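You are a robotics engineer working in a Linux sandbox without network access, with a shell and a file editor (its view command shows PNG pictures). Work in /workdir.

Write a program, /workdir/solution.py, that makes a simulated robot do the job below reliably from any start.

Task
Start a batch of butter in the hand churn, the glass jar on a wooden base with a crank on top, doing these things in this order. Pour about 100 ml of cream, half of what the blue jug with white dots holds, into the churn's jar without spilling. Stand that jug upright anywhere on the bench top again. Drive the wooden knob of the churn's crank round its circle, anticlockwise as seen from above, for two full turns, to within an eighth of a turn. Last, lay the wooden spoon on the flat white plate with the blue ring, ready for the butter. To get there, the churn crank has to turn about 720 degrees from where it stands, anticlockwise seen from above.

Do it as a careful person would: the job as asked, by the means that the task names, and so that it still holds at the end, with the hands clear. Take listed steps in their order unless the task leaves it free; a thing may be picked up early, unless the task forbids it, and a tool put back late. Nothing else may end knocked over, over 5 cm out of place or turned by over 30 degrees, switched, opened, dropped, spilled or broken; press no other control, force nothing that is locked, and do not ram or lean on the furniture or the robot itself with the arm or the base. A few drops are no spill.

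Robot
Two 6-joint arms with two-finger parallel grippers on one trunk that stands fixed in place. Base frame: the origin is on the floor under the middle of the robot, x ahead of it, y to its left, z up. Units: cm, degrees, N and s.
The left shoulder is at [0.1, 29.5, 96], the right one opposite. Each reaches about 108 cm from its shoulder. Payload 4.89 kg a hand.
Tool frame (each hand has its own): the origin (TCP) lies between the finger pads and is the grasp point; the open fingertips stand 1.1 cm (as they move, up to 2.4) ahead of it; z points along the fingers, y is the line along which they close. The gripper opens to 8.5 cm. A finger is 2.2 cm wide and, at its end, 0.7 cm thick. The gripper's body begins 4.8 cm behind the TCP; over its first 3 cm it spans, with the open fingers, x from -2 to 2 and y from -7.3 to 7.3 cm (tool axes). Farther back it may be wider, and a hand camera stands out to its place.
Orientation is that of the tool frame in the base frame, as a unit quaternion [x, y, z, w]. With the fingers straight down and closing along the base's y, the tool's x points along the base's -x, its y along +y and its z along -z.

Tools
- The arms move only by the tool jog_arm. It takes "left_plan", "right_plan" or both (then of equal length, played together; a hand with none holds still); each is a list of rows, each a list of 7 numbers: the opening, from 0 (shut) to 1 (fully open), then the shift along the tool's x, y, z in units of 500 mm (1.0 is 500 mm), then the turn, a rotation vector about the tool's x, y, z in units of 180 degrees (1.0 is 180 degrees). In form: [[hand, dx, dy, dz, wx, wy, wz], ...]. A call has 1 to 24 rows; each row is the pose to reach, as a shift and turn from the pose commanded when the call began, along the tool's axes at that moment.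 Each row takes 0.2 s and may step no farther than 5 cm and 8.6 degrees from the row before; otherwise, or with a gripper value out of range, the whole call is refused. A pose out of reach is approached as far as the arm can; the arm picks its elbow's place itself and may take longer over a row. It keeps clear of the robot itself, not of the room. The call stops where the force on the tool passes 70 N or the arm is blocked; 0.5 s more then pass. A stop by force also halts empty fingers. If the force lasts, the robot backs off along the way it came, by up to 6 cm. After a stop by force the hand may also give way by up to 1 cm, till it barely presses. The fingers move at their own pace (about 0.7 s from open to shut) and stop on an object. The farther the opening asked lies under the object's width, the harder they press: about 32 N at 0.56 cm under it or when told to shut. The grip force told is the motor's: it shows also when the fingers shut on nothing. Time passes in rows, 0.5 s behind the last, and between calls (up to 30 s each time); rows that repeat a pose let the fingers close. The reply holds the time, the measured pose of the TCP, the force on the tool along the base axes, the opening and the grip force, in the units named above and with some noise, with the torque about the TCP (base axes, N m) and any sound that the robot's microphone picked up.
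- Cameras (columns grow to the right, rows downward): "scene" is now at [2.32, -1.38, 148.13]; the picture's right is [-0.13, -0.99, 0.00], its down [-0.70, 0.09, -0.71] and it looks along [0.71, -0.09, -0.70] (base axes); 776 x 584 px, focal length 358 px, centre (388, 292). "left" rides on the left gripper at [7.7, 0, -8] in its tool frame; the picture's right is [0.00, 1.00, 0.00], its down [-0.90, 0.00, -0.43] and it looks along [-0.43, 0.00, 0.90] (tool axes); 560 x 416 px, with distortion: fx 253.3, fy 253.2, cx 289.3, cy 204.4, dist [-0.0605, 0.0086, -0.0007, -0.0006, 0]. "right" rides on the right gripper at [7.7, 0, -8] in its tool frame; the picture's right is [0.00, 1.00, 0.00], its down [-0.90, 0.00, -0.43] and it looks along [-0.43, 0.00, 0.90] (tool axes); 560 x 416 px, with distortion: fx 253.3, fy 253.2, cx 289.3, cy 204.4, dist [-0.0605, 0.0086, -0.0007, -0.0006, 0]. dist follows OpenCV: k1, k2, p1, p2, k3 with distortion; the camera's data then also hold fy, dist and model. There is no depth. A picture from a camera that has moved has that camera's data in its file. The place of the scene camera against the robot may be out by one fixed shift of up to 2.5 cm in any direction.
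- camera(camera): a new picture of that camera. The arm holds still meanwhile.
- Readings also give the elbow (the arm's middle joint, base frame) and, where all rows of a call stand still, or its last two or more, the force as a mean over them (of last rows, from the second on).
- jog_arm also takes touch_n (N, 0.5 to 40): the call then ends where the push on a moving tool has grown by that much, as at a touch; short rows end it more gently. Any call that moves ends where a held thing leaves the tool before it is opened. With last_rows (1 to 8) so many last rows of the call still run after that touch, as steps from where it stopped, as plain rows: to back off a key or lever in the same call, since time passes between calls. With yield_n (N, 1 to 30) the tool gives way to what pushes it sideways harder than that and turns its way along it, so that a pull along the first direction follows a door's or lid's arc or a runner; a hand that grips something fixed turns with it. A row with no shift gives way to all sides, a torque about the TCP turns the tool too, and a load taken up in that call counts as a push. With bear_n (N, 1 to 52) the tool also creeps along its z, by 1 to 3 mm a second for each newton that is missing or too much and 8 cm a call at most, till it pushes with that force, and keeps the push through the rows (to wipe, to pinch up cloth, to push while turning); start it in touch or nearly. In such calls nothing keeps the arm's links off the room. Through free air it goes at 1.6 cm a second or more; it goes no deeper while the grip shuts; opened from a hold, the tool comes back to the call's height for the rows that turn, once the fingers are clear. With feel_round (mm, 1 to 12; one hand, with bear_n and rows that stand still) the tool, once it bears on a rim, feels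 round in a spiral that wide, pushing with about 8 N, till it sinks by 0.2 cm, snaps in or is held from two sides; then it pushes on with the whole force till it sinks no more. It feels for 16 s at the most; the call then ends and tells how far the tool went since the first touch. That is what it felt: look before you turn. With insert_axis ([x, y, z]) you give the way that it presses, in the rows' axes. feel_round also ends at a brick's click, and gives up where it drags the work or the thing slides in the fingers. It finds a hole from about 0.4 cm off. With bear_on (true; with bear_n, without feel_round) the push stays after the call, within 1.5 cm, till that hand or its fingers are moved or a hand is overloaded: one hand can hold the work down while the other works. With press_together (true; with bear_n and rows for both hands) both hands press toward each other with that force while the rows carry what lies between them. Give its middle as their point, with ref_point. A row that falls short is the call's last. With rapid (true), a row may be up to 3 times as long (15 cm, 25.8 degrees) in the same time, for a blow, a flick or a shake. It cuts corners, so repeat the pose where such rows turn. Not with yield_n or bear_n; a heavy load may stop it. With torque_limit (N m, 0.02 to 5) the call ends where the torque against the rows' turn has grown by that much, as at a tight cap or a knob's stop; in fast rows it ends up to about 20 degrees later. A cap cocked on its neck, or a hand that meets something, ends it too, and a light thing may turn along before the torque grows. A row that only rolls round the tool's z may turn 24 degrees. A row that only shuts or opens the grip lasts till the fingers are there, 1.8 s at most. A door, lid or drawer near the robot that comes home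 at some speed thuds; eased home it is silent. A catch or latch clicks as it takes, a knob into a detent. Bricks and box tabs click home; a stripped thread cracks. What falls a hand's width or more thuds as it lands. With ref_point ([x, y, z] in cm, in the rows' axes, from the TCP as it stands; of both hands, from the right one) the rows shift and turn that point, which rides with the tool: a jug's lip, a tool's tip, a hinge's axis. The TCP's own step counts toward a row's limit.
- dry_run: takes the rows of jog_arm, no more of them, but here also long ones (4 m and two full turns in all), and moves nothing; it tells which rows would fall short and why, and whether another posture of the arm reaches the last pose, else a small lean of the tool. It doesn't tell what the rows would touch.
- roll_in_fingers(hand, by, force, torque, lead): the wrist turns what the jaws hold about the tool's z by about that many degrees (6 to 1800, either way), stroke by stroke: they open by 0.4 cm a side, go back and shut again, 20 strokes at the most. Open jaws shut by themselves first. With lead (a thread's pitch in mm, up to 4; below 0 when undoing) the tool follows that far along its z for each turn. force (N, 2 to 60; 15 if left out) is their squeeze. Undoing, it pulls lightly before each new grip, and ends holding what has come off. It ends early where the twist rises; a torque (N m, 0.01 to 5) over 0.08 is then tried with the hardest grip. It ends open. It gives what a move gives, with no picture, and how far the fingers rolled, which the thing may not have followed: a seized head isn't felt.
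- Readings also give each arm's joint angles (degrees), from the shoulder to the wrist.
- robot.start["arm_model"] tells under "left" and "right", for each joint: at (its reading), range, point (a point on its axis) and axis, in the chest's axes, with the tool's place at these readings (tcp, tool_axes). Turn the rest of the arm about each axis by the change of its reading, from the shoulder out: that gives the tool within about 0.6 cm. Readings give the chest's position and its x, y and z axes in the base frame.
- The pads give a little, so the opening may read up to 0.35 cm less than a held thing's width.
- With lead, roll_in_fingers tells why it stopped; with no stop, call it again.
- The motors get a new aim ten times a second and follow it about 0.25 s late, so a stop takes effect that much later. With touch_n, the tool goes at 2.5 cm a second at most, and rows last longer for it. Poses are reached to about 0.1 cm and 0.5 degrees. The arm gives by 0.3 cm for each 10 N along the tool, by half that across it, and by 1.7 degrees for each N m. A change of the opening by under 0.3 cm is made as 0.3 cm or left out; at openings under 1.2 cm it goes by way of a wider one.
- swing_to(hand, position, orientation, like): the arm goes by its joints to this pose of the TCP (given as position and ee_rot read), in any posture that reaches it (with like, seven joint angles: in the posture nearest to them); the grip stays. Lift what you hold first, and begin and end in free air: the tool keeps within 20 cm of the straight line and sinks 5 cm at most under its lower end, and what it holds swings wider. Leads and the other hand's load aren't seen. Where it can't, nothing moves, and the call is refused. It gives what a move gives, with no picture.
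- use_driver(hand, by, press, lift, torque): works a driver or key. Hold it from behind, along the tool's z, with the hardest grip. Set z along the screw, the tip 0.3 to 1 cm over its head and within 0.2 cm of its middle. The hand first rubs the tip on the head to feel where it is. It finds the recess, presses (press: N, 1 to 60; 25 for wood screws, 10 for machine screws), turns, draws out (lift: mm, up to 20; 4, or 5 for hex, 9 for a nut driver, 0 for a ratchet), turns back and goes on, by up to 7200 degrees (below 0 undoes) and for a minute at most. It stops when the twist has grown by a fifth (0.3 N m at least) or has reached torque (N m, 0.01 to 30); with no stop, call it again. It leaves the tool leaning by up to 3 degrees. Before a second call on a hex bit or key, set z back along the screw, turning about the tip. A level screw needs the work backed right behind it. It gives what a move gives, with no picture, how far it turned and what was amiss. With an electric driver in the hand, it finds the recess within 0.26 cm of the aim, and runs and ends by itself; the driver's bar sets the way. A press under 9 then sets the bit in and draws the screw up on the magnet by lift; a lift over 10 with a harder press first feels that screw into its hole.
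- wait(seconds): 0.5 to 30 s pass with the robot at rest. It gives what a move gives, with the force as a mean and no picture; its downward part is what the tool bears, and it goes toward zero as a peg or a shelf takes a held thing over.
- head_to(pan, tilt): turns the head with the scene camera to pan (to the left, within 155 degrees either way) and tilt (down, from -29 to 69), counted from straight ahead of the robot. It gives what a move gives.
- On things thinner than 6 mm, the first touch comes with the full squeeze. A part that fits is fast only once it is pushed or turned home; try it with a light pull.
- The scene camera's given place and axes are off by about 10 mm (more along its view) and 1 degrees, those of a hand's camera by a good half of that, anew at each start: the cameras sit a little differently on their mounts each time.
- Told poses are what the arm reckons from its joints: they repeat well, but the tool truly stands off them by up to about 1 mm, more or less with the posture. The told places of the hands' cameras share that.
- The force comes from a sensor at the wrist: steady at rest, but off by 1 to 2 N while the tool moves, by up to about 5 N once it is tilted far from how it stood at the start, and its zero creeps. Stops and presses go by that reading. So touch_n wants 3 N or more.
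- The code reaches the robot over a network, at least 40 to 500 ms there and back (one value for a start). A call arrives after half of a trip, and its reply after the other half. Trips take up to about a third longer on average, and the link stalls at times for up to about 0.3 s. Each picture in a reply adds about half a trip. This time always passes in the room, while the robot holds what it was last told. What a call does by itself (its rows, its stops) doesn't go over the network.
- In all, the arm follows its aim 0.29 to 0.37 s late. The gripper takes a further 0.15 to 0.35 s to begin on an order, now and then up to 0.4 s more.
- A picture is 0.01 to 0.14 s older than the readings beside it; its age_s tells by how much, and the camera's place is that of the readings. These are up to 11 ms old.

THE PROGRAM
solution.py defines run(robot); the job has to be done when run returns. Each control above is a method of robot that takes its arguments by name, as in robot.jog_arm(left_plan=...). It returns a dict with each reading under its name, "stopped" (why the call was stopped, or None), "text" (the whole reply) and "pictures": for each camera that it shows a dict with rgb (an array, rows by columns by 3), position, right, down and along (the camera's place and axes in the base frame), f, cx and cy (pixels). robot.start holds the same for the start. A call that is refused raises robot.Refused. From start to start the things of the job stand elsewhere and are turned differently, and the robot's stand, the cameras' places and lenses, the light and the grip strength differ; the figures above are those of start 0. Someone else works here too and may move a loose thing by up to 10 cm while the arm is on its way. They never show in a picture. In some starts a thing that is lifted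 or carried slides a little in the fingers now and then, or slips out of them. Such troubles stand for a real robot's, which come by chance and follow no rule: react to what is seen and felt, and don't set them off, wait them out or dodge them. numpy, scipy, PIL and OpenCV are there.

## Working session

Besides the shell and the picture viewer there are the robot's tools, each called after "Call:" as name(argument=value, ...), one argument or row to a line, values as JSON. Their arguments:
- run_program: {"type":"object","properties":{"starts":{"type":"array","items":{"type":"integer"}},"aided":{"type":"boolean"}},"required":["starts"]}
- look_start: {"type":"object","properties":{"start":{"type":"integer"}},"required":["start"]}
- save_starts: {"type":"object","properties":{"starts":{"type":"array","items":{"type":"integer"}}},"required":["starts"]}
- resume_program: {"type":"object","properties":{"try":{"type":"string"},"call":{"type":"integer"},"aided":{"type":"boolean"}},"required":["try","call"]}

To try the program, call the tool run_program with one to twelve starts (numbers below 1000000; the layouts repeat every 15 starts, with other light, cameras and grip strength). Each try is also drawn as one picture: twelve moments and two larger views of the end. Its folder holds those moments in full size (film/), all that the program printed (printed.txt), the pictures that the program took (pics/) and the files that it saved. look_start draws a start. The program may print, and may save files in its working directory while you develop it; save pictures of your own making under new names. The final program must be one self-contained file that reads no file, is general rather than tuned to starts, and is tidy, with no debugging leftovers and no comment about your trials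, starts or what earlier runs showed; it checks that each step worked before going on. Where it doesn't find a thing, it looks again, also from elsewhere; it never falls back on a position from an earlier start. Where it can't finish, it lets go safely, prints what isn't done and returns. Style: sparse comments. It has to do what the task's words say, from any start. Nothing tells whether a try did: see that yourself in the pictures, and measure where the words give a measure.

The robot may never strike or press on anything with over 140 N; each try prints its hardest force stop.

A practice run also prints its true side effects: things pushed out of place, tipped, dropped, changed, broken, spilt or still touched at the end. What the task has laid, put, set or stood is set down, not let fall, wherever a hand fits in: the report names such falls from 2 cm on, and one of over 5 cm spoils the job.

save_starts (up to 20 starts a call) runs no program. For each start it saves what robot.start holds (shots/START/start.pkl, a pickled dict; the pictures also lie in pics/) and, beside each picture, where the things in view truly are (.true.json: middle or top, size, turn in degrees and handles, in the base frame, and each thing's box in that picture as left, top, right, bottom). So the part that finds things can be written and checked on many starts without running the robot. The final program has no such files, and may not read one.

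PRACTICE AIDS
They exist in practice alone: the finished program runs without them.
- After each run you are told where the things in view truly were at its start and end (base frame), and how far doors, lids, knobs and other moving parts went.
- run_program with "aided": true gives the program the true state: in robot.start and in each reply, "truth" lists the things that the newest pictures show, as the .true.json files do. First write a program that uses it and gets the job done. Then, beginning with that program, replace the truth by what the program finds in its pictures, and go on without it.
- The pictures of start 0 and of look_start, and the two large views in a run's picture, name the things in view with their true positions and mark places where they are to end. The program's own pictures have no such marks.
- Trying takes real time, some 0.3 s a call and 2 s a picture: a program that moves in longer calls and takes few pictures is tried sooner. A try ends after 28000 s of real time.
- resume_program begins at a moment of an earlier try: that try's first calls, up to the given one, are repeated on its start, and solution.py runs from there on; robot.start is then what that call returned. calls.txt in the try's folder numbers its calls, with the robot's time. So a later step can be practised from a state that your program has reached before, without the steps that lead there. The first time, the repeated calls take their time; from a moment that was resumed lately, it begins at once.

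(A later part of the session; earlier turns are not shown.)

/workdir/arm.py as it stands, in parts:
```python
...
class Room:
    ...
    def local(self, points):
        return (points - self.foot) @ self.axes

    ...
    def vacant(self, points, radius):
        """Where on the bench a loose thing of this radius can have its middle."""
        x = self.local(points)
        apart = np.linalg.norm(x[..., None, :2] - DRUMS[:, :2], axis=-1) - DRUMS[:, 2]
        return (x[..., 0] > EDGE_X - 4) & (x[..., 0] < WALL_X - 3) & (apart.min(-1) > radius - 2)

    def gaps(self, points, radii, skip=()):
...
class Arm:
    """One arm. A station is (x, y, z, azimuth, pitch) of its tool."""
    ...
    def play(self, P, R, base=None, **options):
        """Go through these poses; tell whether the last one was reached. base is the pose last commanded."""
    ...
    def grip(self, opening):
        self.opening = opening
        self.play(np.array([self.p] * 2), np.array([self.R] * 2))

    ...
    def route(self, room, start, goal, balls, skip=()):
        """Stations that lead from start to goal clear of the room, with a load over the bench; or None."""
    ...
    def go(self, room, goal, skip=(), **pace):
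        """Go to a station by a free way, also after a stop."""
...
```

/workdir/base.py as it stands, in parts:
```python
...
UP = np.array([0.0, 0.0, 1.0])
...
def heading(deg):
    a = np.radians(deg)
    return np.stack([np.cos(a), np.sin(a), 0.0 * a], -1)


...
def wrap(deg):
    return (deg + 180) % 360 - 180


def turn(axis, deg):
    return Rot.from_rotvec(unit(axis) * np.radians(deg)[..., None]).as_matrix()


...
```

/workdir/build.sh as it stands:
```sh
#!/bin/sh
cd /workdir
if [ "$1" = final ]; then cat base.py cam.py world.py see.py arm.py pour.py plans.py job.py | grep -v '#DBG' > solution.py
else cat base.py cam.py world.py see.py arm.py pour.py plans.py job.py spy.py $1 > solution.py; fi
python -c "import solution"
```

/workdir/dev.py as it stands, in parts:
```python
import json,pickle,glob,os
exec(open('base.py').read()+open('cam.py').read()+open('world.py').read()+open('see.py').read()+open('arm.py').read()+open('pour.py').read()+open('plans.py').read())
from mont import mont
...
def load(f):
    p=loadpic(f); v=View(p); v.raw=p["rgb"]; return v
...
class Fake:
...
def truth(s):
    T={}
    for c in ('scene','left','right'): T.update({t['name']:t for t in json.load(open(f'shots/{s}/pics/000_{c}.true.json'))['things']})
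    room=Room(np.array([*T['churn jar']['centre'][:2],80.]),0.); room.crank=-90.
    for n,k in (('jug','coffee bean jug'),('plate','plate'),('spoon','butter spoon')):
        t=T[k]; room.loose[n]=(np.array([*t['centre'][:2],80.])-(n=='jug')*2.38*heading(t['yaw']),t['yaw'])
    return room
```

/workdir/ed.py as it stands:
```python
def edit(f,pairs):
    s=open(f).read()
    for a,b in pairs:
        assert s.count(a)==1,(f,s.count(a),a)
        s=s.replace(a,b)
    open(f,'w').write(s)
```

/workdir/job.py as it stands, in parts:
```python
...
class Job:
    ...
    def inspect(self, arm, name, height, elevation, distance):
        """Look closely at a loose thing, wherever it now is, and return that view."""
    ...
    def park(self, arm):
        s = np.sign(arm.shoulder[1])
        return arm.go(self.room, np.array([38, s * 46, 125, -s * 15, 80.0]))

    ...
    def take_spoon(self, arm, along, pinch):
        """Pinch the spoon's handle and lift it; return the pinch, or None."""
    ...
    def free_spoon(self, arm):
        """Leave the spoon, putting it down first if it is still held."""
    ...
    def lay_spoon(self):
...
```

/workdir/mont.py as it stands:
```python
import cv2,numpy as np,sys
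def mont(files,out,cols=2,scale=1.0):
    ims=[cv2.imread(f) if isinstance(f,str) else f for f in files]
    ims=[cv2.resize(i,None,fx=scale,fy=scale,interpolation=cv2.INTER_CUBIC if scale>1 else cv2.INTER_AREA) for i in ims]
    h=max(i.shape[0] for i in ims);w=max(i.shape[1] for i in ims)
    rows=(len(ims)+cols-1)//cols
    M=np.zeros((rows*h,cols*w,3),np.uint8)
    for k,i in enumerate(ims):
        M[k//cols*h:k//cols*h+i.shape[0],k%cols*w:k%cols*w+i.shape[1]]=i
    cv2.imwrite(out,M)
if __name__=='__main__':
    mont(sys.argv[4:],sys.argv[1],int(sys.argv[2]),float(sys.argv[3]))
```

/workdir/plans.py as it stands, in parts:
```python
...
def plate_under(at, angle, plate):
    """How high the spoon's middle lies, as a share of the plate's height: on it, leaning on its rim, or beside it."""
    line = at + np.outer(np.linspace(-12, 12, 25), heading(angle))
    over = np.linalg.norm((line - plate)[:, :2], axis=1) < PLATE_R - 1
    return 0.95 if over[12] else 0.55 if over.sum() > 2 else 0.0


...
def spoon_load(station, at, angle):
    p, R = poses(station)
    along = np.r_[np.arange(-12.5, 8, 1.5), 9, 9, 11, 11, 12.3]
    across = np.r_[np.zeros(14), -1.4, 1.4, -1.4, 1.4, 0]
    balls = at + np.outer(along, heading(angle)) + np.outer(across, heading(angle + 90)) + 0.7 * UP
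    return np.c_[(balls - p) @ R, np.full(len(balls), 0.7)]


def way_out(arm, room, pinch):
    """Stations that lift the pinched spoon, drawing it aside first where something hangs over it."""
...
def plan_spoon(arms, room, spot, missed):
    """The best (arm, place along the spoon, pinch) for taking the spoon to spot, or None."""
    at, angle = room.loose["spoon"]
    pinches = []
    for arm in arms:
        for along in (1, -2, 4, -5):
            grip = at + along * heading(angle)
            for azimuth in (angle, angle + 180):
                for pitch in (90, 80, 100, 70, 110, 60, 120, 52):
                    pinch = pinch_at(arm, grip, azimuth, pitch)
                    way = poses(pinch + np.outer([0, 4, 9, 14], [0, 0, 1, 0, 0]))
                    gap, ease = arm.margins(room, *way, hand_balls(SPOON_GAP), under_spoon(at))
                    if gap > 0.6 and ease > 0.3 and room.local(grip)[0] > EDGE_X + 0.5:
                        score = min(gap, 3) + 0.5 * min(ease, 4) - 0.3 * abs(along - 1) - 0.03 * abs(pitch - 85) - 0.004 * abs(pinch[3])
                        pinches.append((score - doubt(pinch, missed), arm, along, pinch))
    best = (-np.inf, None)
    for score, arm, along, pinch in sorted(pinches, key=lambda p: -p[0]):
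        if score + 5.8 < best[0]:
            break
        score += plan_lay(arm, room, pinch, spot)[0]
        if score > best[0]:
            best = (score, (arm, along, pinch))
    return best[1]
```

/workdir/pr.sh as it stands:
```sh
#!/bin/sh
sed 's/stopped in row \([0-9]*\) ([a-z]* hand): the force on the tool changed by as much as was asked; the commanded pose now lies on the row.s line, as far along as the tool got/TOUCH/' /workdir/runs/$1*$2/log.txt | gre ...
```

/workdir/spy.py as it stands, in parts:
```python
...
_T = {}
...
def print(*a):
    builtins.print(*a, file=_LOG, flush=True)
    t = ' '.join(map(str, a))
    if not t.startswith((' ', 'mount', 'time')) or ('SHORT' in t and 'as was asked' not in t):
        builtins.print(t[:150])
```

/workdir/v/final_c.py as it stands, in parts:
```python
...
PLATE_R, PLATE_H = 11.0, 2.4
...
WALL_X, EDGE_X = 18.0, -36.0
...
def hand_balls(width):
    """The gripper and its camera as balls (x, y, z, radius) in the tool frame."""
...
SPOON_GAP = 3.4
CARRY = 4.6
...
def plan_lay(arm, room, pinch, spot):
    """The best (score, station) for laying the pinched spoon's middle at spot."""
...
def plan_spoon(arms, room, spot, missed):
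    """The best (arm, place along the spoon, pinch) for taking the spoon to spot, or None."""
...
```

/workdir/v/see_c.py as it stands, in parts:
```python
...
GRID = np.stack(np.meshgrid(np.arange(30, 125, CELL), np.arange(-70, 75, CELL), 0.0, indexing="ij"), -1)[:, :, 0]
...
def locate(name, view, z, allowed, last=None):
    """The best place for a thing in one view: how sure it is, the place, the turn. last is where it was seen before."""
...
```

```bash
cd /workdir && cat > t19.py <<'E'
from dev import *
import sys
old={}
exec(open('base.py').read()+open('cam.py').read()+open('world.py').read()+open('v/see_c.py').read(),old)
rows=[]
for s in range(int(sys.argv[1]),int(sys.argv[2])):
    room=truth(s%15); allowed=room.vacant(GRID,0.6)
    fs=sorted(glob.glob(f'runs/02[24]_start{s}/pics/*.png'))
    for f in fs[3:5]+fs[-7:]:
        v=load(f); o=old['locate']('spoon',v,80.,allowed); n=locate('spoon',v,80.,allowed)
        away=allowed&(np.linalg.norm((GRID-o[1])[...,:2],axis=-1)>20) if o[0]>0.4 else allowed
        fo,fn=old['locate']('spoon',v,80.,away),locate('spoon',v,80.,away)
        if fn[0]>0.33 or (o[0]>0.4 and (np.linalg.norm(o[1]-n[1])>0.5 or abs(wrap(o[2]-n[2]))>2)):
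            print(f[5:],'old',round(o[0],2),o[1],round(o[2] or 0),'new',round(n[0],2),n[1],round(n[2] or 0),'| second',round(fo[0],2),round(fn[0],2),fn[1],flush=True)
E
(OMP_NUM_THREADS=1 timeout 550 python t19.py 74 86 >/tmp/o1.txt & OMP_NUM_THREADS=1 timeout 550 python t19.py 86 98 > /tmp/o2.txt; wait); cat /tmp/o1.txt /tmp/o2.txt
```

```text
022_start76/pics/072_left.png old 0.37 [63.31 11.29 79.94] 134 new 0.37 [63.3  11.28 79.94] 134 | second 0.37 0.37 [63.3  11.28 79.94]
022_start80/pics/070_left.png old 0.84 [58.71 33.89 79.99] 107 new 0.84 [58.71 33.9  79.99] 107 | second 0.43 0.43 [107.23  54.9   80.  ]
022_start80/pics/073_left.png old 0.4 [59.04 34.16 79.99] 107 new 0.39 [59.04 34.16 79.99] 107 | second 0.4 0.39 [59.04 34.16 79.99]
022_start82/pics/006_left.png old 0.33 [63.98  7.5  79.99] 357 new 0.33 [63.98  7.5  79.99] 357 | second 0.33 0.33 [63.98  7.5  79.99]
022_start82/pics/071_left.png old 0.87 [63.82  7.55 80.01] -2 new 0.87 [63.81  7.55 80.01] -2 | second 0.36 0.39 [97.72 19.79 80.  ]
022_start82/pics/085_right.png old 0.39 [ 98.9  -11.84  80.  ] 359 new 0.39 [ 98.9  -11.84  80.  ] 359 | second 0.39 0.39 [ 98.9  -11.84  80.  ]
022_start83/pics/102_left.png old 0.76 [64.31 -7.93 80.  ] 11 new 0.76 [64.31 -7.93 80.  ] 11 | second 0.15 0.33 [93.31 -1.21 80.  ]
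022_start84/pics/087_right.png old 0.89 [64.17 15.94 80.01] 272 new 0.89 [64.17 15.92 80.01] 272 | second 0.31 0.39 [52.75 63.42 80.  ]
024_start86/pics/083_left.png old 0.3 [ 62.69 -19.28  80.  ] 259 new 0.34 [ 63.55 -16.4   80.  ] 259 | second 0.3 0.34 [ 63.55 -16.4   80.  ]
024_start86/pics/105_left.png old 0.33 [63.61 -6.77 80.01] 81 new 0.33 [63.61 -6.77 80.01] 81 | second 0.33 0.33 [63.61 -6.77 80.01]
024_start88/pics/081_left.png old 0.29 [ 71.96 -13.12  80.  ] 2 new 0.33 [ 70.54 -12.69  80.  ] 1 | second 0.29 0.33 [ 70.54 -12.69  80.  ]
024_start91/pics/125_left.png old 0.33 [ 70.44 -11.93  79.99] 178 new 0.5 [ 70.05 -11.98  80.  ] 179 | second 0.33 0.5 [ 70.05 -11.98  80.  ]
024_start91/pics/127_left.png old 0.25 [ 67.39 -12.02  80.  ] 177 new 0.53 [ 67.46 -12.18  80.  ] 180 | second 0.25 0.53 [ 67.46 -12.18  80.  ]
024_start91/pics/129_left.png old 0.26 [ 67.91 -11.84  80.  ] -1 new 0.47 [ 68.13 -11.7   80.  ] -1 | second 0.26 0.47 [ 68.13 -11.7   80.  ]
024_start95/pics/101_left.png old 0.78 [59.66 33.77 80.01] 106 new 0.77 [59.66 33.75 80.01] 106 | second 0.36 0.37 [98.53 50.72 80.  ]
024_start97/pics/006_left.png old 0.38 [63.65  9.73 79.99] 360 new 0.4 [63.43  9.97 79.99] 360 | second 0.38 0.4 [63.43  9.97 79.99]
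024_start97/pics/085_right.png old 0.36 [ 98.84 -11.98  80.  ] 358 new 0.36 [ 98.84 -11.98  80.  ] 358 | second 0.36 0.36 [ 98.84 -11.98  80.  ]
```

```bash
cd /workdir && cat > ex8.py <<'E'

def PICK(job, steps):
    return steps[:1] + steps[3:]
E
./build.sh ex8.py && echo ok
```

```text
ok
```

Call:
resume_program(
  try="024_start91",
  call=71,
)

```text
start 91: the program ran to its end; ended at 243 s after 27 calls; force stops 0; side effects: none; picture: runs/025_start91/film.png
truly, at the start (base frame, cm): coffee bean jug middle [68.3, 32.5, 84.5], turned 71.0 degrees; churn jar middle [83.0, 10.0, 89.3], turned -90.0 degrees; dairy bench top [74.0, -32.0, 80.0], turned -90.0 degrees; churn crank middle [83.0, 6.9, 98.8], turned to 0.0 degrees (shut 0.0, open 360.0); butter spoon middle [58.2, 9.5, 80.4], turned 136.0 degrees; plate middle [71.6, -16.5, 81.2], turned -174.0 degrees
truly, at the end (base frame, cm): coffee bean jug middle [68.3, 32.6, 84.5], turned 71.0 degrees; churn jar middle [83.0, 10.0, 89.3], turned -90.0 degrees; dairy bench top [74.0, -32.0, 80.0], turned -90.0 degrees; churn crank middle [82.9, 6.9, 98.8], turned to 718.1 degrees (shut 0.0, open 360.0); butter spoon middle [70.0, -15.9, 82.8], turned -168.0 degrees; plate middle [71.6, -16.5, 81.2], turned -174.0 degrees; separator cock middle [70.3, 59.6, 112.2], turned to 0.0 degrees (shut 0.0, open 90.0); incubator knob middle [71.7, -62.0, 107.5], turned to 0.0 degrees (shut 0.0, open 200.0)
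truly, parts that move: churn crank turns from 0 (shut) to 360 (open) degrees: 0 at the start, 0 to 718.1 on the way, 718.1 at the end; incubator knob turns from 0 (shut) to 200 (open) degrees: 0 at the start, 0 to 0 on the way, 0 at the end; separator crank turns from 0 (shut) to 360 (open) degrees: 0 at the start, 0 to 0 on the way, 0 at the end; separator cock turns from 0 (shut) to 90 (open) degrees: 0 at the start, 0 to 0 on the way, 0 at the end; first dairy drawer slides from 0 (shut) to 374 (open) mm: -0 at the start, -0 to -0 on the way, -0 at the end; second dairy drawer slides from 0 (shut) to 374 (open) mm: -0 at the start, -0 to -0 on the way, -0 at the end; cheese press lever turns from 0 (shut) to 108 (open) degrees: -0 at the start, -0 to -0 on the way, -0 at the end
spoon 6.4 cm from the middle of the plate
spoon 1.3 cm from the middle of the plate
```

```bash
cd /workdir && cat > ex9.py <<'E'

def PICK(job, steps):
    def rounds():
        room = job.room
        rng = np.random.default_rng(int(abs(job.robot.start['left_position'][0] * 1000 + job.robot.start['right_position'][1] * 77)))
        for k in range(3):
            arm = job.left
            job.park(job.right)
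            job.inspect(arm, "spoon", 0.5, 62, 36)
            plate = room.loose["plate"][0]
            for _ in range(20):
                spot = plate + rng.uniform(5, 15) * heading(rng.uniform(0, 360)) + PLATE_H * UP
                if room.local(spot)[0] < EDGE_X + 7: continue
                plan = plan_spoon(job.arms, room, spot, [])
                if plan: break
            if plan[0] is not arm: job.park(arm)
            arm = plan[0]
            pinch = job.take_spoon(*plan)
            if pinch is not None:
                st = plan_lay(arm, room, pinch, spot)[1]
                if st is not None and arm.go(room, st + [0, 0, CARRY - PLATE_H, 0, 0], ("spoon", "plate"), step=3, swing=6):
                    roll = rng.choice([0, 0, 25, -25])
                    if roll:
                        arm.play(np.array([arm.p] * 5), turn(heading(st[3]), np.linspace(0.2, 1, 5) * roll) @ arm.R, touch_n=8)
                    arm.grip(SPOON_GAP / 8.5)
                    print('RELEASED', (spot - plate)[:2], roll)
            job.free_spoon(arm)
            job.park(job.right)
            job.robot.camera(camera='scene')
            t = _T['butter spoon']; print('LIES', np.array(t['centre']) - plate, t['yaw'], t['tilt'], t['foot_top_z'])
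            try:
                job.lay_spoon()
            except Failed as e:
                print('FAILED', e); return
    return steps[:1] + [("rounds", rounds)]
E
./build.sh ex9.py && echo ok
```

```text
ok
```

Call:
run_program(
  starts=[0,1,2,3,5,6,8,9,10,13],
  aided=true,
)

```text
start 0: the program ran to its end; ended at 362 s after 207 calls; force stops 0; side effects: butter spoon was let fall 3 cm into its place; picture: runs/026_start0/film.png
truly, at the start (base frame, cm): coffee bean jug middle [78.8, 29.0, 84.5], turned 155.0 degrees; churn jar middle [93.0, 10.0, 89.3], turned -90.0 degrees; dairy bench top [84.0, -32.0, 80.0], turned -90.0 degrees; churn crank middle [93.0, 6.9, 98.8], turned to 0.0 degrees (shut 0.0, open 360.0); butter spoon middle [63.1, 8.0, 80.4], turned 169.0 degrees; plate middle [75.3, -22.1, 81.2], turned -110.0 degrees
truly, at the end (base frame, cm): coffee bean jug middle [78.8, 29.0, 84.5], turned 155.0 degrees; churn jar middle [93.0, 10.0, 89.3], turned -90.0 degrees; dairy bench top [84.0, -32.0, 80.0], turned -90.0 degrees; churn crank middle [93.0, 6.9, 98.8], turned to 0.0 degrees (shut 0.0, open 360.0); butter spoon middle [66.5, -14.2, 80.4], turned -145.0 degrees; plate middle [75.3, -22.1, 81.2], turned -110.0 degrees
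truly, parts that move: churn crank turns from 0 (shut) to 360 (open) degrees: 0 at the start, 0 to 0 on the way, 0 at the end; separator crank turns from 0 (shut) to 360 (open) degrees: 0 at the start, 0 to 0 on the way, 0 at the end; separator cock turns from 0 (shut) to 90 (open) degrees: 0 at the start, 0 to 0 on the way, 0 at the end; second dairy drawer slides from 0 (shut) to 374 (open) mm: -0 at the start, -0 to -0 on the way, -0 at the end; third dairy drawer slides from 0 (shut) to 374 (open) mm: 0 at the start, 0 to 0 on the way, 0 at the end; cheese press lever turns from 0 (shut) to 108 (open) degrees: -0 at the start, -0 to -0 on the way, -0 at the end; incubator knob turns from 0 (shut) to 200 (open) degrees: 0 at the start, 0 to 0 on the way, 0 at the end
the spoon was not reached where it had been seen
LIES [-7.87 27.07  0.4 ] 173.0 0 [80.0, 80.8]
spoon 27.6 cm from the middle of the plate
spoon 0.5 cm from the middle of the plate
RELEASED [-8.65 -5.98] 0
LIES [-8.78 -6.19  2.6 ] -158.0 12 [79.5, 85.6]
spoon 10.6 cm from the middle of the plate
spoon 0.3 cm from the middle of the plate
RELEASED [-8.35  7.11] 0
LIES [-8.47  7.52  2.2 ] -153.0 22 [79.3, 85.1]
spoon 10.9 cm from the middle of the plate
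the spoon did not come up with the fingers
spoon 11.6 cm from the middle of the plate
no way to bring the spoon to the plate
spoon 11.6 cm from the middle of the plate
no way to bring the spoon to the plate
spoon 11.6 cm from the middle of the plate
no way to bring the spoon to the plate
spoon 11.6 cm from the middle of the plate
no way to bring the spoon to the plate
spoon 11.6 cm from the middle of the plate
no way to bring the spoon to the plate
spoon 11.6 cm from the middle of the plate
no way to bring the spoon to the plate
spoon 11.6 cm from the middle of the plate
no way to bring the spoon to the plate
spoon 11.6 cm from the middle of the plate
no way to bring the spoon to the plate
spoon 11.6 cm from the middle of the plate
no way to bring the spoon to the plate
spoon 11.6 cm from the middle of the plate
no way to bring the spoon to the plate
spoon 11.6 cm from the middle of the plate
no way to bring the spoon to the plate
FAILED the spoon did not come to lie on the plate

start 1: the program ran to its end; ended at 273 s after 118 calls; force stops 0; side effects: none; picture: runs/026_start1/film.png
truly, at the start (base frame, cm): coffee bean jug middle [68.3, 32.5, 84.5], turned 71.0 degrees; churn jar middle [83.0, 10.0, 89.3], turned -90.0 degrees; dairy bench top [74.0, -32.0, 80.0], turned -90.0 degrees; churn crank middle [83.0, 6.9, 98.8], turned to 0.0 degrees (shut 0.0, open 360.0); butter spoon middle [58.2, 9.5, 80.4], turned 136.0 degrees; plate middle [71.6, -16.5, 81.2], turned -174.0 degrees
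truly, at the end (base frame, cm): coffee bean jug middle [68.3, 32.5, 84.5], turned 71.0 degrees; churn jar middle [83.0, 10.0, 89.3], turned -90.0 degrees; dairy bench top [74.0, -32.0, 80.0], turned -90.0 degrees; churn crank middle [83.0, 6.9, 98.8], turned to 0.0 degrees (shut 0.0, open 360.0); butter spoon middle [71.4, -16.6, 82.8], turned -163.0 degrees; plate middle [71.3, -17.0, 81.2], turned -169.0 degrees; separator cock middle [70.3, 59.6, 112.2], turned to 0.0 degrees (shut 0.0, open 90.0); incubator knob middle [71.7, -62.0, 107.5], turned to 0.0 degrees (shut 0.0, open 200.0)
truly, parts that move: churn crank turns from 0 (shut) to 360 (open) degrees: 0 at the start, 0 to 0 on the way, 0 at the end; incubator knob turns from 0 (shut) to 200 (open) degrees: 0 at the start, 0 to 0 on the way, 0 at the end; separator crank turns from 0 (shut) to 360 (open) degrees: 0 at the start, 0 to 0 on the way, 0 at the end; separator cock turns from 0 (shut) to 90 (open) degrees: 0 at the start, 0 to 0 on the way, 0 at the end; second dairy drawer slides from 0 (shut) to 374 (open) mm: -0 at the start, -0 to -0 on the way, -0 at the end; cheese press lever turns from 0 (shut) to 108 (open) degrees: -0 at the start, -0 to -0 on the way, -0 at the end; third dairy drawer slides from 0 (shut) to 374 (open) mm: 0 at the start, 0 to 0 on the way, 0 at the end
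RELEASED [-2.16  7.53] 0
LIES [-2.21  7.7   2.5 ] 136.0 7 [80.4, 84.6]
spoon 7.6 cm from the middle of the plate
spoon 0.4 cm from the middle of the plate
RELEASED [6.45 3.55] 0
LIES [6.35 3.43 2.3 ] -179.0 8 [80.2, 84.5]
spoon 7.4 cm from the middle of the plate
spoon 0.8 cm from the middle of the plate
RELEASED [ 0.84 -6.79] -25
LIES [ 1.4  -7.79  2.8 ] -148.0 0 [82.4, 83.1]
spoon 8.0 cm from the middle of the plate
spoon 0.6 cm from the middle of the plate

start 2: the program ran to its end; ended at 275 s after 136 calls; force stops 0; side effects: none; picture: runs/026_start2/film.png
truly, at the start (base frame, cm): coffee bean jug middle [57.9, 25.7, 84.5], turned 86.0 degrees; churn jar middle [93.0, 10.0, 89.3], turned -90.0 degrees; dairy bench top [84.0, -32.0, 80.0], turned -90.0 degrees; churn crank middle [93.0, 6.9, 98.8], turned to 0.0 degrees (shut 0.0, open 360.0); butter spoon middle [61.9, 8.3, 80.4], turned 39.0 degrees; plate middle [79.0, -24.8, 81.2], turned 154.0 degrees
truly, at the end (base frame, cm): coffee bean jug middle [57.9, 25.7, 84.5], turned 86.0 degrees; churn jar middle [93.0, 10.0, 89.3], turned -90.0 degrees; dairy bench top [84.0, -32.0, 80.0], turned -90.0 degrees; churn crank middle [93.0, 6.9, 98.8], turned to 0.0 degrees (shut 0.0, open 360.0); butter spoon middle [79.1, -23.6, 82.8], turned 39.0 degrees; plate middle [78.3, -24.5, 81.2], turned 151.0 degrees
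truly, parts that move: churn crank turns from 0 (shut) to 360 (open) degrees: 0 at the start, 0 to 0 on the way, 0 at the end; separator crank turns from 0 (shut) to 360 (open) degrees: 0 at the start, 0 to 0 on the way, 0 at the end; separator cock turns from 0 (shut) to 90 (open) degrees: 0 at the start, 0 to 0 on the way, 0 at the end; second dairy drawer slides from 0 (shut) to 374 (open) mm: -0 at the start, -0 to -0 on the way, -0 at the end; cheese press lever turns from 0 (shut) to 108 (open) degrees: -0 at the start, -0 to -0 on the way, -0 at the end; third dairy drawer slides from 0 (shut) to 374 (open) mm: 0 at the start, 0 to 0 on the way, 0 at the end; incubator knob turns from 0 (shut) to 200 (open) degrees: 0 at the start, 0 to 0 on the way, 0 at the end
RELEASED [ 1.06 10.03] 25
LIES [-0.07 11.65  2.3 ] 30.0 16 [79.4, 85.3]
spoon 10.9 cm from the middle of the plate
spoon 3.9 cm from the middle of the plate
spoon 0.3 cm from the middle of the plate
RELEASED [1.55 6.74] 0
LIES [1.84 6.84 2.8 ] 30.0 0 [82.4, 83.1]
spoon 6.7 cm from the middle of the plate
spoon 0.4 cm from the middle of the plate
RELEASED [-9.65  3.98] 0
LIES [-10.07   4.07   2.8 ] 25.0 3 [81.8, 83.8]
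spoon 11.0 cm from the middle of the plate
spoon 1.3 cm from the middle of the plate

start 3: the program ran to its end; ended at 260 s after 124 calls; force stops 0; side effects: none; picture: runs/026_start3/film.png
truly, at the start (base frame, cm): coffee bean jug middle [81.3, 33.0, 84.5], turned -141.0 degrees; churn jar middle [88.0, 15.0, 89.3], turned -90.0 degrees; dairy bench top [79.0, -27.0, 80.0], turned -90.0 degrees; churn crank middle [88.0, 11.9, 98.8], turned to 0.0 degrees (shut 0.0, open 360.0); butter spoon middle [60.5, 13.4, 80.4], turned 171.0 degrees; plate middle [65.0, -24.8, 81.2], turned -122.0 degrees
truly, at the end (base frame, cm): coffee bean jug middle [81.3, 33.0, 84.5], turned -141.0 degrees; churn jar middle [88.0, 15.0, 89.3], turned -90.0 degrees; dairy bench top [79.0, -27.0, 80.0], turned -90.0 degrees; churn crank middle [88.0, 11.9, 98.8], turned to 0.0 degrees (shut 0.0, open 360.0); butter spoon middle [66.2, -32.6, 82.8], turned 157.0 degrees; plate middle [66.5, -32.9, 81.2], turned -129.0 degrees; separator cock middle [75.3, 64.6, 112.2], turned to 0.0 degrees (shut 0.0, open 90.0); incubator knob middle [76.7, -57.0, 107.5], turned to 0.0 degrees (shut 0.0, open 200.0)
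truly, parts that move: churn crank turns from 0 (shut) to 360 (open) degrees: 0 at the start, 0 to 0 on the way, 0 at the end; incubator knob turns from 0 (shut) to 200 (open) degrees: 0 at the start, 0 to 0 on the way, 0 at the end; separator crank turns from 0 (shut) to 360 (open) degrees: 0 at the start, 0 to 0 on the way, 0 at the end; separator cock turns from 0 (shut) to 90 (open) degrees: 0 at the start, 0 to 0 on the way, 0 at the end; second dairy drawer slides from 0 (shut) to 374 (open) mm: -0 at the start, -0 to -0 on the way, -0 at the end; cheese press lever turns from 0 (shut) to 108 (open) degrees: -0 at the start, -0 to -0 on the way, -0 at the end; third dairy drawer slides from 0 (shut) to 374 (open) mm: 0 at the start, 0 to 0 on the way, 0 at the end; incubator door turns from 0 (shut) to 100 (open) degrees: 0 at the start, 0 to 0 on the way, 0 at the end
RELEASED [ 2.3 14.4] 25
LIES [ 2.55 16.73  0.4 ] 173.0 0 [80.0, 80.8]
spoon 17.0 cm from the middle of the plate
spoon 0.3 cm from the middle of the plate
RELEASED [-6.22 -9.76] -25
LIES [ -6.75 -11.21   0.4 ] 173.0 0 [80.0, 80.8]
spoon 12.8 cm from the middle of the plate
spoon 0.2 cm from the middle of the plate
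RELEASED [-3.49 10.6 ] -25
LIES [-4.45 10.04  2.5 ] 157.0 14 [79.5, 85.6]
spoon 10.4 cm from the middle of the plate
spoon 0.3 cm from the middle of the plate

start 5: the program ran to its end; ended at 275 s after 136 calls; force stops 0; side effects: none; picture: runs/026_start5/film.png
truly, at the start (base frame, cm): coffee bean jug middle [86.2, 24.9, 84.5], turned 36.0 degrees; churn jar middle [93.0, 5.0, 89.3], turned -90.0 degrees; dairy bench top [84.0, -37.0, 80.0], turned -90.0 degrees; churn crank middle [93.0, 1.9, 98.8], turned to 0.0 degrees (shut 0.0, open 360.0); butter spoon middle [59.3, 33.8, 80.4], turned 106.0 degrees; plate middle [69.2, -33.9, 81.2], turned -119.0 degrees
truly, at the end (base frame, cm): coffee bean jug middle [86.2, 24.9, 84.5], turned 36.0 degrees; churn jar middle [93.0, 5.0, 89.3], turned -90.0 degrees; dairy bench top [84.0, -37.0, 80.0], turned -90.0 degrees; churn crank middle [93.0, 1.9, 98.8], turned to 0.0 degrees (shut 0.0, open 360.0); butter spoon middle [67.6, -33.2, 82.8], turned 159.0 degrees; plate middle [69.1, -33.9, 81.2], turned -119.0 degrees; separator cock middle [80.3, 54.6, 112.2], turned to 0.0 degrees (shut 0.0, open 90.0)
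truly, parts that move: churn crank turns from 0 (shut) to 360 (open) degrees: 0 at the start, 0 to 0 on the way, 0 at the end; separator crank turns from 0 (shut) to 360 (open) degrees: 0 at the start, 0 to 0 on the way, 0 at the end; separator cock turns from 0 (shut) to 90 (open) degrees: 0 at the start, 0 to 0 on the way, 0 at the end; first dairy drawer slides from 0 (shut) to 374 (open) mm: -0 at the start, -0 to -0 on the way, -0 at the end; second dairy drawer slides from 0 (shut) to 374 (open) mm: -0 at the start, -0 to -0 on the way, -0 at the end; third dairy drawer slides from 0 (shut) to 374 (open) mm: 0 at the start, 0 to 0 on the way, 0 at the end; incubator knob turns from 0 (shut) to 200 (open) degrees: 0 at the start, 0 to 0 on the way, 0 at the end; cheese press lever turns from 0 (shut) to 108 (open) degrees: -0 at the start, -0 to -0 on the way, -0 at the end
  SHORT right 33.5 stopped in row 9 (right hand): the held thing left the tool; the commanded pose is now the measured one [63.39 12.84 87.28] [67.05 
the spoon slipped out of the fingers
LIES [-6.86 52.61  0.4 ] 98.0 0 [80.0, 80.8]
spoon 53.4 cm from the middle of the plate
the spoon was not reached where it had been seen
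spoon 53.3 cm from the middle of the plate
spoon 0.6 cm from the middle of the plate
RELEASED [-3.01  4.13] 0
LIES [-2.96  4.81  2.5 ] 98.0 3 [81.4, 83.6]
spoon 5.4 cm from the middle of the plate
spoon 0.3 cm from the middle of the plate
RELEASED [12.81 -5.93] 0
LIES [12.55 -5.88  2.3 ] 158.0 9 [79.9, 84.7]
spoon 15.5 cm from the middle of the plate
the spoon was not reached where it had been seen
spoon 14.1 cm from the middle of the plate
spoon 1.3 cm from the middle of the plate

start 6: the program ran to its end; ended at 228 s after 113 calls; force stops 0; side effects: none; picture: runs/026_start6/film.png
truly, at the start (base frame, cm): coffee bean jug middle [57.3, 32.0, 84.5], turned 28.0 degrees; churn jar middle [83.0, 15.0, 89.3], turned -90.0 degrees; dairy bench top [74.0, -27.0, 80.0], turned -90.0 degrees; churn crank middle [83.0, 11.9, 98.8], turned to 0.0 degrees (shut 0.0, open 360.0); butter spoon middle [55.5, 13.6, 80.4], turned 18.0 degrees; plate middle [73.6, -8.6, 81.2], turned 179.0 degrees
truly, at the end (base frame, cm): coffee bean jug middle [57.3, 32.0, 84.5], turned 28.0 degrees; churn jar middle [83.0, 15.0, 89.3], turned -90.0 degrees; dairy bench top [74.0, -27.0, 80.0], turned -90.0 degrees; churn crank middle [83.0, 11.9, 98.8], turned to 0.0 degrees (shut 0.0, open 360.0); butter spoon middle [74.2, -8.0, 82.8], turned 36.0 degrees; plate middle [73.6, -8.6, 81.2], turned 179.0 degrees; separator cock middle [70.3, 64.6, 112.2], turned to 0.0 degrees (shut 0.0, open 90.0); incubator knob middle [71.7, -57.0, 107.5], turned to 0.0 degrees (shut 0.0, open 200.0)
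truly, parts that move: churn crank turns from 0 (shut) to 360 (open) degrees: 0 at the start, 0 to 0 on the way, 0 at the end; incubator knob turns from 0 (shut) to 200 (open) degrees: 0 at the start, 0 to 0 on the way, 0 at the end; separator crank turns from 0 (shut) to 360 (open) degrees: 0 at the start, 0 to 0 on the way, 0 at the end; separator cock turns from 0 (shut) to 90 (open) degrees: 0 at the start, 0 to 0 on the way, 0 at the end; second dairy drawer slides from 0 (shut) to 374 (open) mm: -0 at the start, -0 to -0 on the way, -0 at the end; cheese press lever turns from 0 (shut) to 108 (open) degrees: -0 at the start, -0 to -0 on the way, -0 at the end
the spoon did not come up with the fingers
LIES [-14.09  17.85   0.4 ] 21.0 0 [80.0, 80.8]
spoon 22.4 cm from the middle of the plate
spoon 0.0 cm from the middle of the plate
RELEASED [-8.62 11.05] 0
LIES [-7.48 12.87  2.1 ] -39.0 172 [79.9, 84.2]
spoon 14.0 cm from the middle of the plate
spoon 1.0 cm from the middle of the plate
RELEASED [-2.64 -4.34] 25
LIES [-3.99 -3.35  2.5 ] 66.0 177 [81.5, 83.5]
spoon 5.6 cm from the middle of the plate
spoon 0.7 cm from the middle of the plate

start 8: the program ran to its end; ended at 225 s after 117 calls; force stops 0; side effects: none; picture: runs/026_start8/film.png
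truly, at the start (base frame, cm): coffee bean jug middle [70.4, 39.2, 84.5], turned 144.0 degrees; churn jar middle [88.0, 10.0, 89.3], turned -90.0 degrees; dairy bench top [79.0, -32.0, 80.0], turned -90.0 degrees; churn crank middle [88.0, 6.9, 98.8], turned to 0.0 degrees (shut 0.0, open 360.0); butter spoon middle [62.3, 24.8, 80.4], turned 10.0 degrees; plate middle [61.0, -6.8, 81.2], turned 25.0 degrees
truly, at the end (base frame, cm): coffee bean jug middle [70.4, 39.2, 84.5], turned 144.0 degrees; churn jar middle [88.0, 10.0, 89.3], turned -90.0 degrees; dairy bench top [79.0, -32.0, 80.0], turned -90.0 degrees; churn crank middle [88.0, 6.9, 98.8], turned to 0.0 degrees (shut 0.0, open 360.0); butter spoon middle [60.8, -7.0, 82.8], turned 87.0 degrees; plate middle [60.9, -6.9, 81.2], turned 25.0 degrees; separator cock middle [75.3, 59.6, 112.2], turned to 0.0 degrees (shut 0.0, open 90.0)
truly, parts that move: churn crank turns from 0 (shut) to 360 (open) degrees: 0 at the start, 0 to 0 on the way, 0 at the end; separator crank turns from 0 (shut) to 360 (open) degrees: 0 at the start, 0 to 0 on the way, 0 at the end; separator cock turns from 0 (shut) to 90 (open) degrees: 0 at the start, 0 to 0 on the way, 0 at the end; second dairy drawer slides from 0 (shut) to 374 (open) mm: -0 at the start, -0 to -0 on the way, -0 at the end; first dairy drawer slides from 0 (shut) to 374 (open) mm: -0 at the start, -0 to -0 on the way, -0 at the end; cheese press lever turns from 0 (shut) to 108 (open) degrees: -0 at the start, -0 to -0 on the way, -0 at the end
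RELEASED [ 7.73 10.02] -25
LIES [9.19 9.22 2.2 ] 75.0 10 [79.6, 84.8]
spoon 12.6 cm from the middle of the plate
spoon 2.5 cm from the middle of the plate
RELEASED [ 5.22 -7.58] -25
LIES [ 5.91 -7.66  2.7 ] 87.0 10 [80.5, 84.8]
spoon 10.1 cm from the middle of the plate
spoon 0.5 cm from the middle of the plate
RELEASED [4.9  2.33] 0
LIES [4.77 2.24 2.8 ] 87.0 0 [82.4, 83.1]
spoon 5.3 cm from the middle of the plate
spoon 0.3 cm from the middle of the plate

start 9: the program ran to its end; ended at 258 s after 117 calls; force stops 0; side effects: none; picture: runs/026_start9/film.png
truly, at the start (base frame, cm): coffee bean jug middle [82.4, 32.9, 84.5], turned -144.0 degrees; churn jar middle [93.0, 10.0, 89.3], turned -90.0 degrees; dairy bench top [84.0, -32.0, 80.0], turned -90.0 degrees; churn crank middle [93.0, 6.9, 98.8], turned to 0.0 degrees (shut 0.0, open 360.0); butter spoon middle [59.9, 19.6, 80.4], turned -84.0 degrees; plate middle [81.9, -29.3, 81.2], turned 103.0 degrees
truly, at the end (base frame, cm): coffee bean jug middle [82.4, 32.9, 84.5], turned -144.0 degrees; churn jar middle [93.0, 10.0, 89.3], turned -90.0 degrees; dairy bench top [84.0, -32.0, 80.0], turned -90.0 degrees; churn crank middle [93.0, 6.9, 98.8], turned to 0.0 degrees (shut 0.0, open 360.0); butter spoon middle [82.0, -29.1, 82.8], turned 130.0 degrees; plate middle [81.9, -29.3, 81.2], turned 103.0 degrees
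truly, parts that move: churn crank turns from 0 (shut) to 360 (open) degrees: 0 at the start, 0 to 0 on the way, 0 at the end; separator crank turns from 0 (shut) to 360 (open) degrees: 0 at the start, 0 to 0 on the way, 0 at the end; separator cock turns from 0 (shut) to 90 (open) degrees: 0 at the start, 0 to 0 on the way, 0 at the end; second dairy drawer slides from 0 (shut) to 374 (open) mm: -0 at the start, -0 to -0 on the way, -0 at the end; first dairy drawer slides from 0 (shut) to 374 (open) mm: -0 at the start, -0 to -0 on the way, -0 at the end; third dairy drawer slides from 0 (shut) to 374 (open) mm: 0 at the start, 0 to 0 on the way, 0 at the end; incubator knob turns from 0 (shut) to 200 (open) degrees: 0 at the start, 0 to 0 on the way, 0 at the end; cheese press lever turns from 0 (shut) to 108 (open) degrees: -0 at the start, -0 to -0 on the way, -0 at the end
the spoon was not reached where it had been seen
LIES [-17.95  40.58   0.4 ] -82.0 0 [80.0, 80.8]
spoon 44.7 cm from the middle of the plate
spoon 1.1 cm from the middle of the plate
RELEASED [4.03 9.9 ] 0
LIES [ 3.89 10.31  2.8 ] -153.0 7 [81.3, 84.4]
spoon 10.9 cm from the middle of the plate
spoon 0.5 cm from the middle of the plate
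RELEASED [-3.52 -7.16] 25
LIES [-2.74 -6.28  2.8 ] 130.0 0 [82.4, 83.1]
spoon 7.2 cm from the middle of the plate
spoon 0.4 cm from the middle of the plate

start 10: the program ran to its end; ended at 388 s after 213 calls; force stops 0; side effects: none; picture: runs/026_start10/film.png
truly, at the start (base frame, cm): coffee bean jug middle [50.8, 38.2, 84.5], turned -130.0 degrees; churn jar middle [83.0, 5.0, 89.3], turned -90.0 degrees; dairy bench top [74.0, -37.0, 80.0], turned -90.0 degrees; churn crank middle [83.0, 1.9, 98.8], turned to 0.0 degrees (shut 0.0, open 360.0); butter spoon middle [57.2, 1.8, 80.4], turned -9.0 degrees; plate middle [62.3, -23.9, 81.2], turned -119.0 degrees
truly, at the end (base frame, cm): coffee bean jug middle [50.8, 38.2, 84.5], turned -130.0 degrees; churn jar middle [83.0, 5.0, 89.3], turned -90.0 degrees; dairy bench top [74.0, -37.0, 80.0], turned -90.0 degrees; churn crank middle [83.0, 1.9, 98.8], turned to 0.0 degrees (shut 0.0, open 360.0); butter spoon middle [52.2, -14.9, 80.4], turned 48.0 degrees; plate middle [62.3, -23.9, 81.2], turned -118.0 degrees; separator cock middle [70.3, 54.6, 112.2], turned to 0.0 degrees (shut 0.0, open 90.0); incubator knob middle [71.7, -67.0, 107.5], turned to 0.0 degrees (shut 0.0, open 200.0)
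truly, parts that move: churn crank turns from 0 (shut) to 360 (open) degrees: 0 at the start, 0 to 0 on the way, 0 at the end; incubator knob turns from 0 (shut) to 200 (open) degrees: 0 at the start, 0 to 0 on the way, 0 at the end; separator crank turns from 0 (shut) to 360 (open) degrees: 0 at the start, 0 to 0 on the way, 0 at the end; separator cock turns from 0 (shut) to 90 (open) degrees: 0 at the start, 0 to 0 on the way, 0 at the end; second dairy drawer slides from 0 (shut) to 374 (open) mm: -0 at the start, -0 to -0 on the way, -0 at the end; cheese press lever turns from 0 (shut) to 108 (open) degrees: -0 at the start, -0 to -0 on the way, -0 at the end
RELEASED [14.75  2.01] -25
LIES [15.88  1.62  0.4 ] 53.0 0 [80.0, 80.8]
spoon 15.6 cm from the middle of the plate
spoon 0.4 cm from the middle of the plate
RELEASED [-7.65  1.7 ] -25
LIES [-6.1   0.05  2.5 ] 43.0 3 [81.3, 83.6]
spoon 6.4 cm from the middle of the plate
spoon 0.8 cm from the middle of the plate
RELEASED [-6.97  6.15] 25
LIES [-9.89  9.06  0.4 ] 48.0 180 [80.0, 80.8]
spoon 13.3 cm from the middle of the plate
no way to bring the spoon to the plate
spoon 13.3 cm from the middle of the plate
no way to bring the spoon to the plate
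spoon 13.3 cm from the middle of the plate
no way to bring the spoon to the plate
spoon 13.3 cm from the middle of the plate
no way to bring the spoon to the plate
spoon 13.3 cm from the middle of the plate
no way to bring the spoon to the plate
spoon 13.2 cm from the middle of the plate
no way to bring the spoon to the plate
spoon 13.3 cm from the middle of the plate
no way to bring the spoon to the plate
spoon 13.2 cm from the middle of the plate
no way to bring the spoon to the plate
spoon 13.3 cm from the middle of the plate
no way to bring the spoon to the plate
spoon 13.3 cm from the middle of the plate
no way to bring the spoon to the plate
spoon 13.3 cm from the middle of the plate
no way to bring the spoon to the plate
spoon 13.2 cm from the middle of the plate
no way to bring the spoon to the plate
FAILED the spoon did not come to lie on the plate

start 13: the program ran to its end; ended at 249 s after 131 calls; force stops 0; side effects: butter spoon was let fall 4 cm into its place; picture: runs/026_start13/film.png
truly, at the start (base frame, cm): coffee bean jug middle [78.0, 25.9, 84.5], turned 10.0 degrees; churn jar middle [93.0, 10.0, 89.3], turned -90.0 degrees; dairy bench top [84.0, -32.0, 80.0], turned -90.0 degrees; churn crank middle [93.0, 6.9, 98.8], turned to 0.0 degrees (shut 0.0, open 360.0); butter spoon middle [63.0, 12.3, 80.4], turned 0.0 degrees; plate middle [70.0, -14.0, 81.2], turned -102.0 degrees
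truly, at the end (base frame, cm): coffee bean jug middle [78.0, 25.9, 84.5], turned 10.0 degrees; churn jar middle [93.0, 10.0, 89.3], turned -90.0 degrees; dairy bench top [84.0, -32.0, 80.0], turned -90.0 degrees; churn crank middle [93.0, 6.9, 98.8], turned to 0.0 degrees (shut 0.0, open 360.0); butter spoon middle [81.3, -18.5, 80.4], turned -106.0 degrees; plate middle [70.0, -14.0, 81.2], turned -102.0 degrees
truly, parts that move: churn crank turns from 0 (shut) to 360 (open) degrees: 0 at the start, 0 to 0 on the way, 0 at the end; separator crank turns from 0 (shut) to 360 (open) degrees: 0 at the start, 0 to 0 on the way, 0 at the end; separator cock turns from 0 (shut) to 90 (open) degrees: 0 at the start, 0 to 0 on the way, 0 at the end; second dairy drawer slides from 0 (shut) to 374 (open) mm: -0 at the start, -0 to -0 on the way, -0 at the end; incubator knob turns from 0 (shut) to 200 (open) degrees: 0 at the start, 0 to 0 on the way, 0 at the end; cheese press lever turns from 0 (shut) to 108 (open) degrees: -0 at the start, -0 to -0 on the way, -0 at the end
  SHORT right 38.4 stopped in row 20 (right hand): the held thing left the tool; the commanded pose is now the measured one [ 80.78 -19.77  87.09] [ 8
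the spoon slipped out of the fingers
LIES [11.58 -4.54  0.4 ] -106.0 0 [80.0, 80.8]
spoon 12.3 cm from the middle of the plate
no way to bring the spoon to the plate
spoon 12.2 cm from the middle of the plate
no way to bring the spoon to the plate
spoon 12.2 cm from the middle of the plate
no way to bring the spoon to the plate
spoon 12.2 cm from the middle of the plate
no way to bring the spoon to the plate
spoon 12.2 cm from the middle of the plate
no way to bring the spoon to the plate
spoon 12.2 cm from the middle of the plate
no way to bring the spoon to the plate
spoon 12.2 cm from the middle of the plate
no way to bring the spoon to the plate
  SHORT left 168.0 None [ 72.94 -11.75 104.07] [ 72.75 -12.04 104.45] 0.5980437322371741 [-0.2  0.   0.4]
spoon 12.2 cm from the middle of the plate
no way to bring the spoon to the plate
spoon 12.2 cm from the middle of the plate
no way to bring the spoon to the plate
spoon 12.2 cm from the middle of the plate
no way to bring the spoon to the plate
spoon 12.2 cm from the middle of the plate
no way to bring the spoon to the plate
spoon 12.2 cm from the middle of the plate
no way to bring the spoon to the plate
FAILED the spoon did not come to lie on the plate
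```

```bash
cd /workdir && python - <<'E'
import glob
from mont import mont
fs=[]
for s in (0,10,13):
    p=sorted(glob.glob(f'runs/026_start{s}/pics/*_left.png')+glob.glob(f'runs/026_start{s}/pics/*_right.png'))
    fs.append(p[-3]); print(p[-3])
mont(fs,'/tmp/m.png',3,1.0)
E
./pr.sh 026 _start0 | awk '/RELEASED \[-8.35/{f=1} f' | head -24
```

```text
runs/026_start0/pics/227_right.png
runs/026_start10/pics/234_left.png
runs/026_start13/pics/146_left.png
RELEASED [-8.35  7.11] 0
LIES [-8.47  7.52  2.2 ] -153.0 22 [79.3, 85.1]
  see spoon [0.7] [ 66.92 -15.33  80.01] 203.28607630911216 ERR [ 0.42 -0.63] -3.7 z 79.3 tilt 22
  see spoon [0.81] [ 66.87 -14.65  81.32] 203.3989555693944 ERR [0.37 0.05] -3.6 z 79.3 tilt 22
  see jug [0.] None None 
  see plate [0.7] [ 75.05 -21.81  80.05] -6.791955259819453e-11 ERR [-0.25  0.29] 109.0 z 80.0 tilt 0
  see spoon [0.7] [ 66.92 -15.33  80.01] 203.28607630911216 ERR [ 0.42 -0.63] -3.7 z 79.3 tilt 22
  see spoon [0.81] [ 66.87 -14.65  81.32] 203.3989555693944 ERR [0.37 0.05] -3.6 z 79.3 tilt 22
spoon 10.9 cm from the middle of the plate
  spoon plan right (1, array([ 65.96, -15.05,  83.58,  23.4 ,  90.  ]))
  near 0.88 True 0.56 0.35 49 [-0.01  0.11 -0.  ] 206.55707660039948
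  at ERR [0.36 0.15] -0.4 z 79.3 tilt 22
  near 0.74 True 0.59 0.29 49 [-0.43 -0.2   0.03] 206.37278170516632
  at ERR [-0.06 -0.04] -0.6 z 79.3 tilt 22
  touch TOUCH [0.02 0.02 1.03] [ 0.1 -0.3  2. ]
  pinched 0.0 [-0.66  0.29  1.18]
the spoon did not come up with the fingers
  see spoon [0.84] [ 66.53 -14.17  79.99] 214.59514546068343 ERR [0.03 0.03] -0.4 z 80.0 tilt 0
  see jug [0.1] [80.64 26.88 80.  ] 0.2837414664633774 ERR [-0.31 -1.11] -154.7 z 80.0 tilt 0
  see plate [0.78] [ 74.85 -22.2   80.03] 7.372084866816048e-12 ERR [-0.45 -0.1 ] 110.0 z 80.0 tilt 0
  see spoon [0.84] [ 66.53 -14.17  79.99] 214.59514546068343 ERR [0.03 0.03] -0.4 z 80.0 tilt 0
spoon 11.6 cm from the middle of the plate
no way to bring the spoon to the plate
  see jug [0.57 0.19 0.65] [80.56 28.33 79.99] -0.6041447747925377 ERR [-0.4   0.34] -155.6 z 80.0 tilt 0
```

View /tmp/m.png

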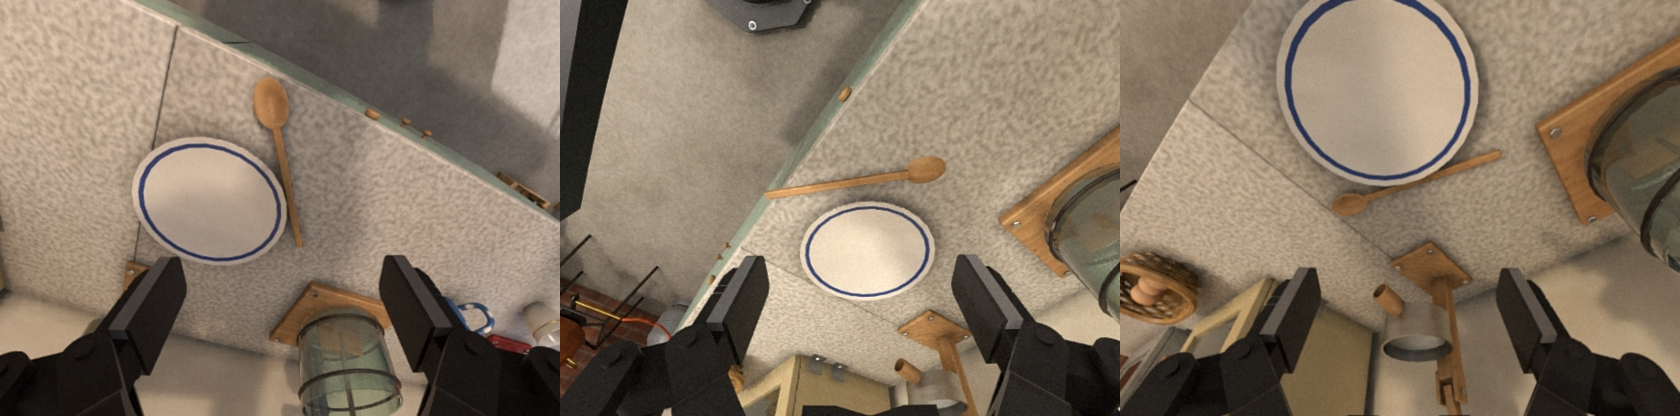

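```bash
cd /workdir && cat > t20.py <<'E'
from dev import *
import sys,time
rng=np.random.default_rng(int(sys.argv[1]))
F=Fake(0); arms=Arm(F,'left'),Arm(F,'right')
n=bad=bad2=0; used={}
while n<int(sys.argv[2]):
    room=truth(int(rng.integers(15))); pl=room.loose['plate'][0]
    b=rng.uniform(0,360); a=b+rng.choice([-90,90]); at=pl+rng.uniform(11,14.5)*heading(b)+rng.uniform(-6,6)*heading(a)
    B=np.c_[at+np.outer(np.linspace(-12.5,12.5,15),heading(a))+UP*.5,np.full(15,.8)]
    if room.gaps(B[:,:3],B[:,3],('spoon','plate','bench')).min()<0.5 or room.local(at)[0]<EDGE_X+4 or room.local(at)[0]>-8: continue
    room.loose['spoon']=(at,a); n+=1
    p=plan_spoon(arms,room,pl+PLATE_H*UP,[])
    if p is None: bad+=1; print('noplan',room.local(at)[:2].round(),round(a),(at-pl)[:2].round(1),plate_under(at,a,pl)); continue
    A,al,pinch=p; used[al]=used.get(al,0)+1; A.load=spoon_load(pinch,at,a); lay=plan_lay(A,room,pinch,pl+PLATE_H*UP)[1]
    s=way_out(A,room,pinch)[-1]
    if A.route(room,s,lay+[0,0,CARRY-PLATE_H,0,0],np.vstack([hand_balls(1.2),A.load]),('spoon','plate')) is None: bad2+=1
    A.load=A.load[:0]
print(n,'noplan',bad,'noroute',bad2,used)
E
python t20.py 1 120 | tail -1
python - <<'E'
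from ed import edit
edit('plans.py',[("for along in (1, -2, 4, -5):","for along in (1, -2, 4, 5.7, -5, -8, -10, -11.5):")])
E
python t20.py 1 120
```

```text
120 noplan 52 noroute 0 {4: 30, -5: 35, -2: 3}
noplan [-16. -40.] 215 [  4.2 -11. ] 0.0
noplan [-31. -14.] 37 [-8.5  9.8] 0.0
noplan [ -9. -30.] 104 [11.8 -0.7] 0.0
noplan [-31. -28.] 362 [ -4.  -11.4] 0.0
noplan [ -9. -29.] 99 [11.2 -0.4] 0.0
noplan [-25. -23.] 200 [-6.9  9.3] 0.0
120 noplan 6 noroute 0 {-10: 15, 5.7: 37, -5: 15, -8: 23, -11.5: 16, -2: 3, 4: 5}
```

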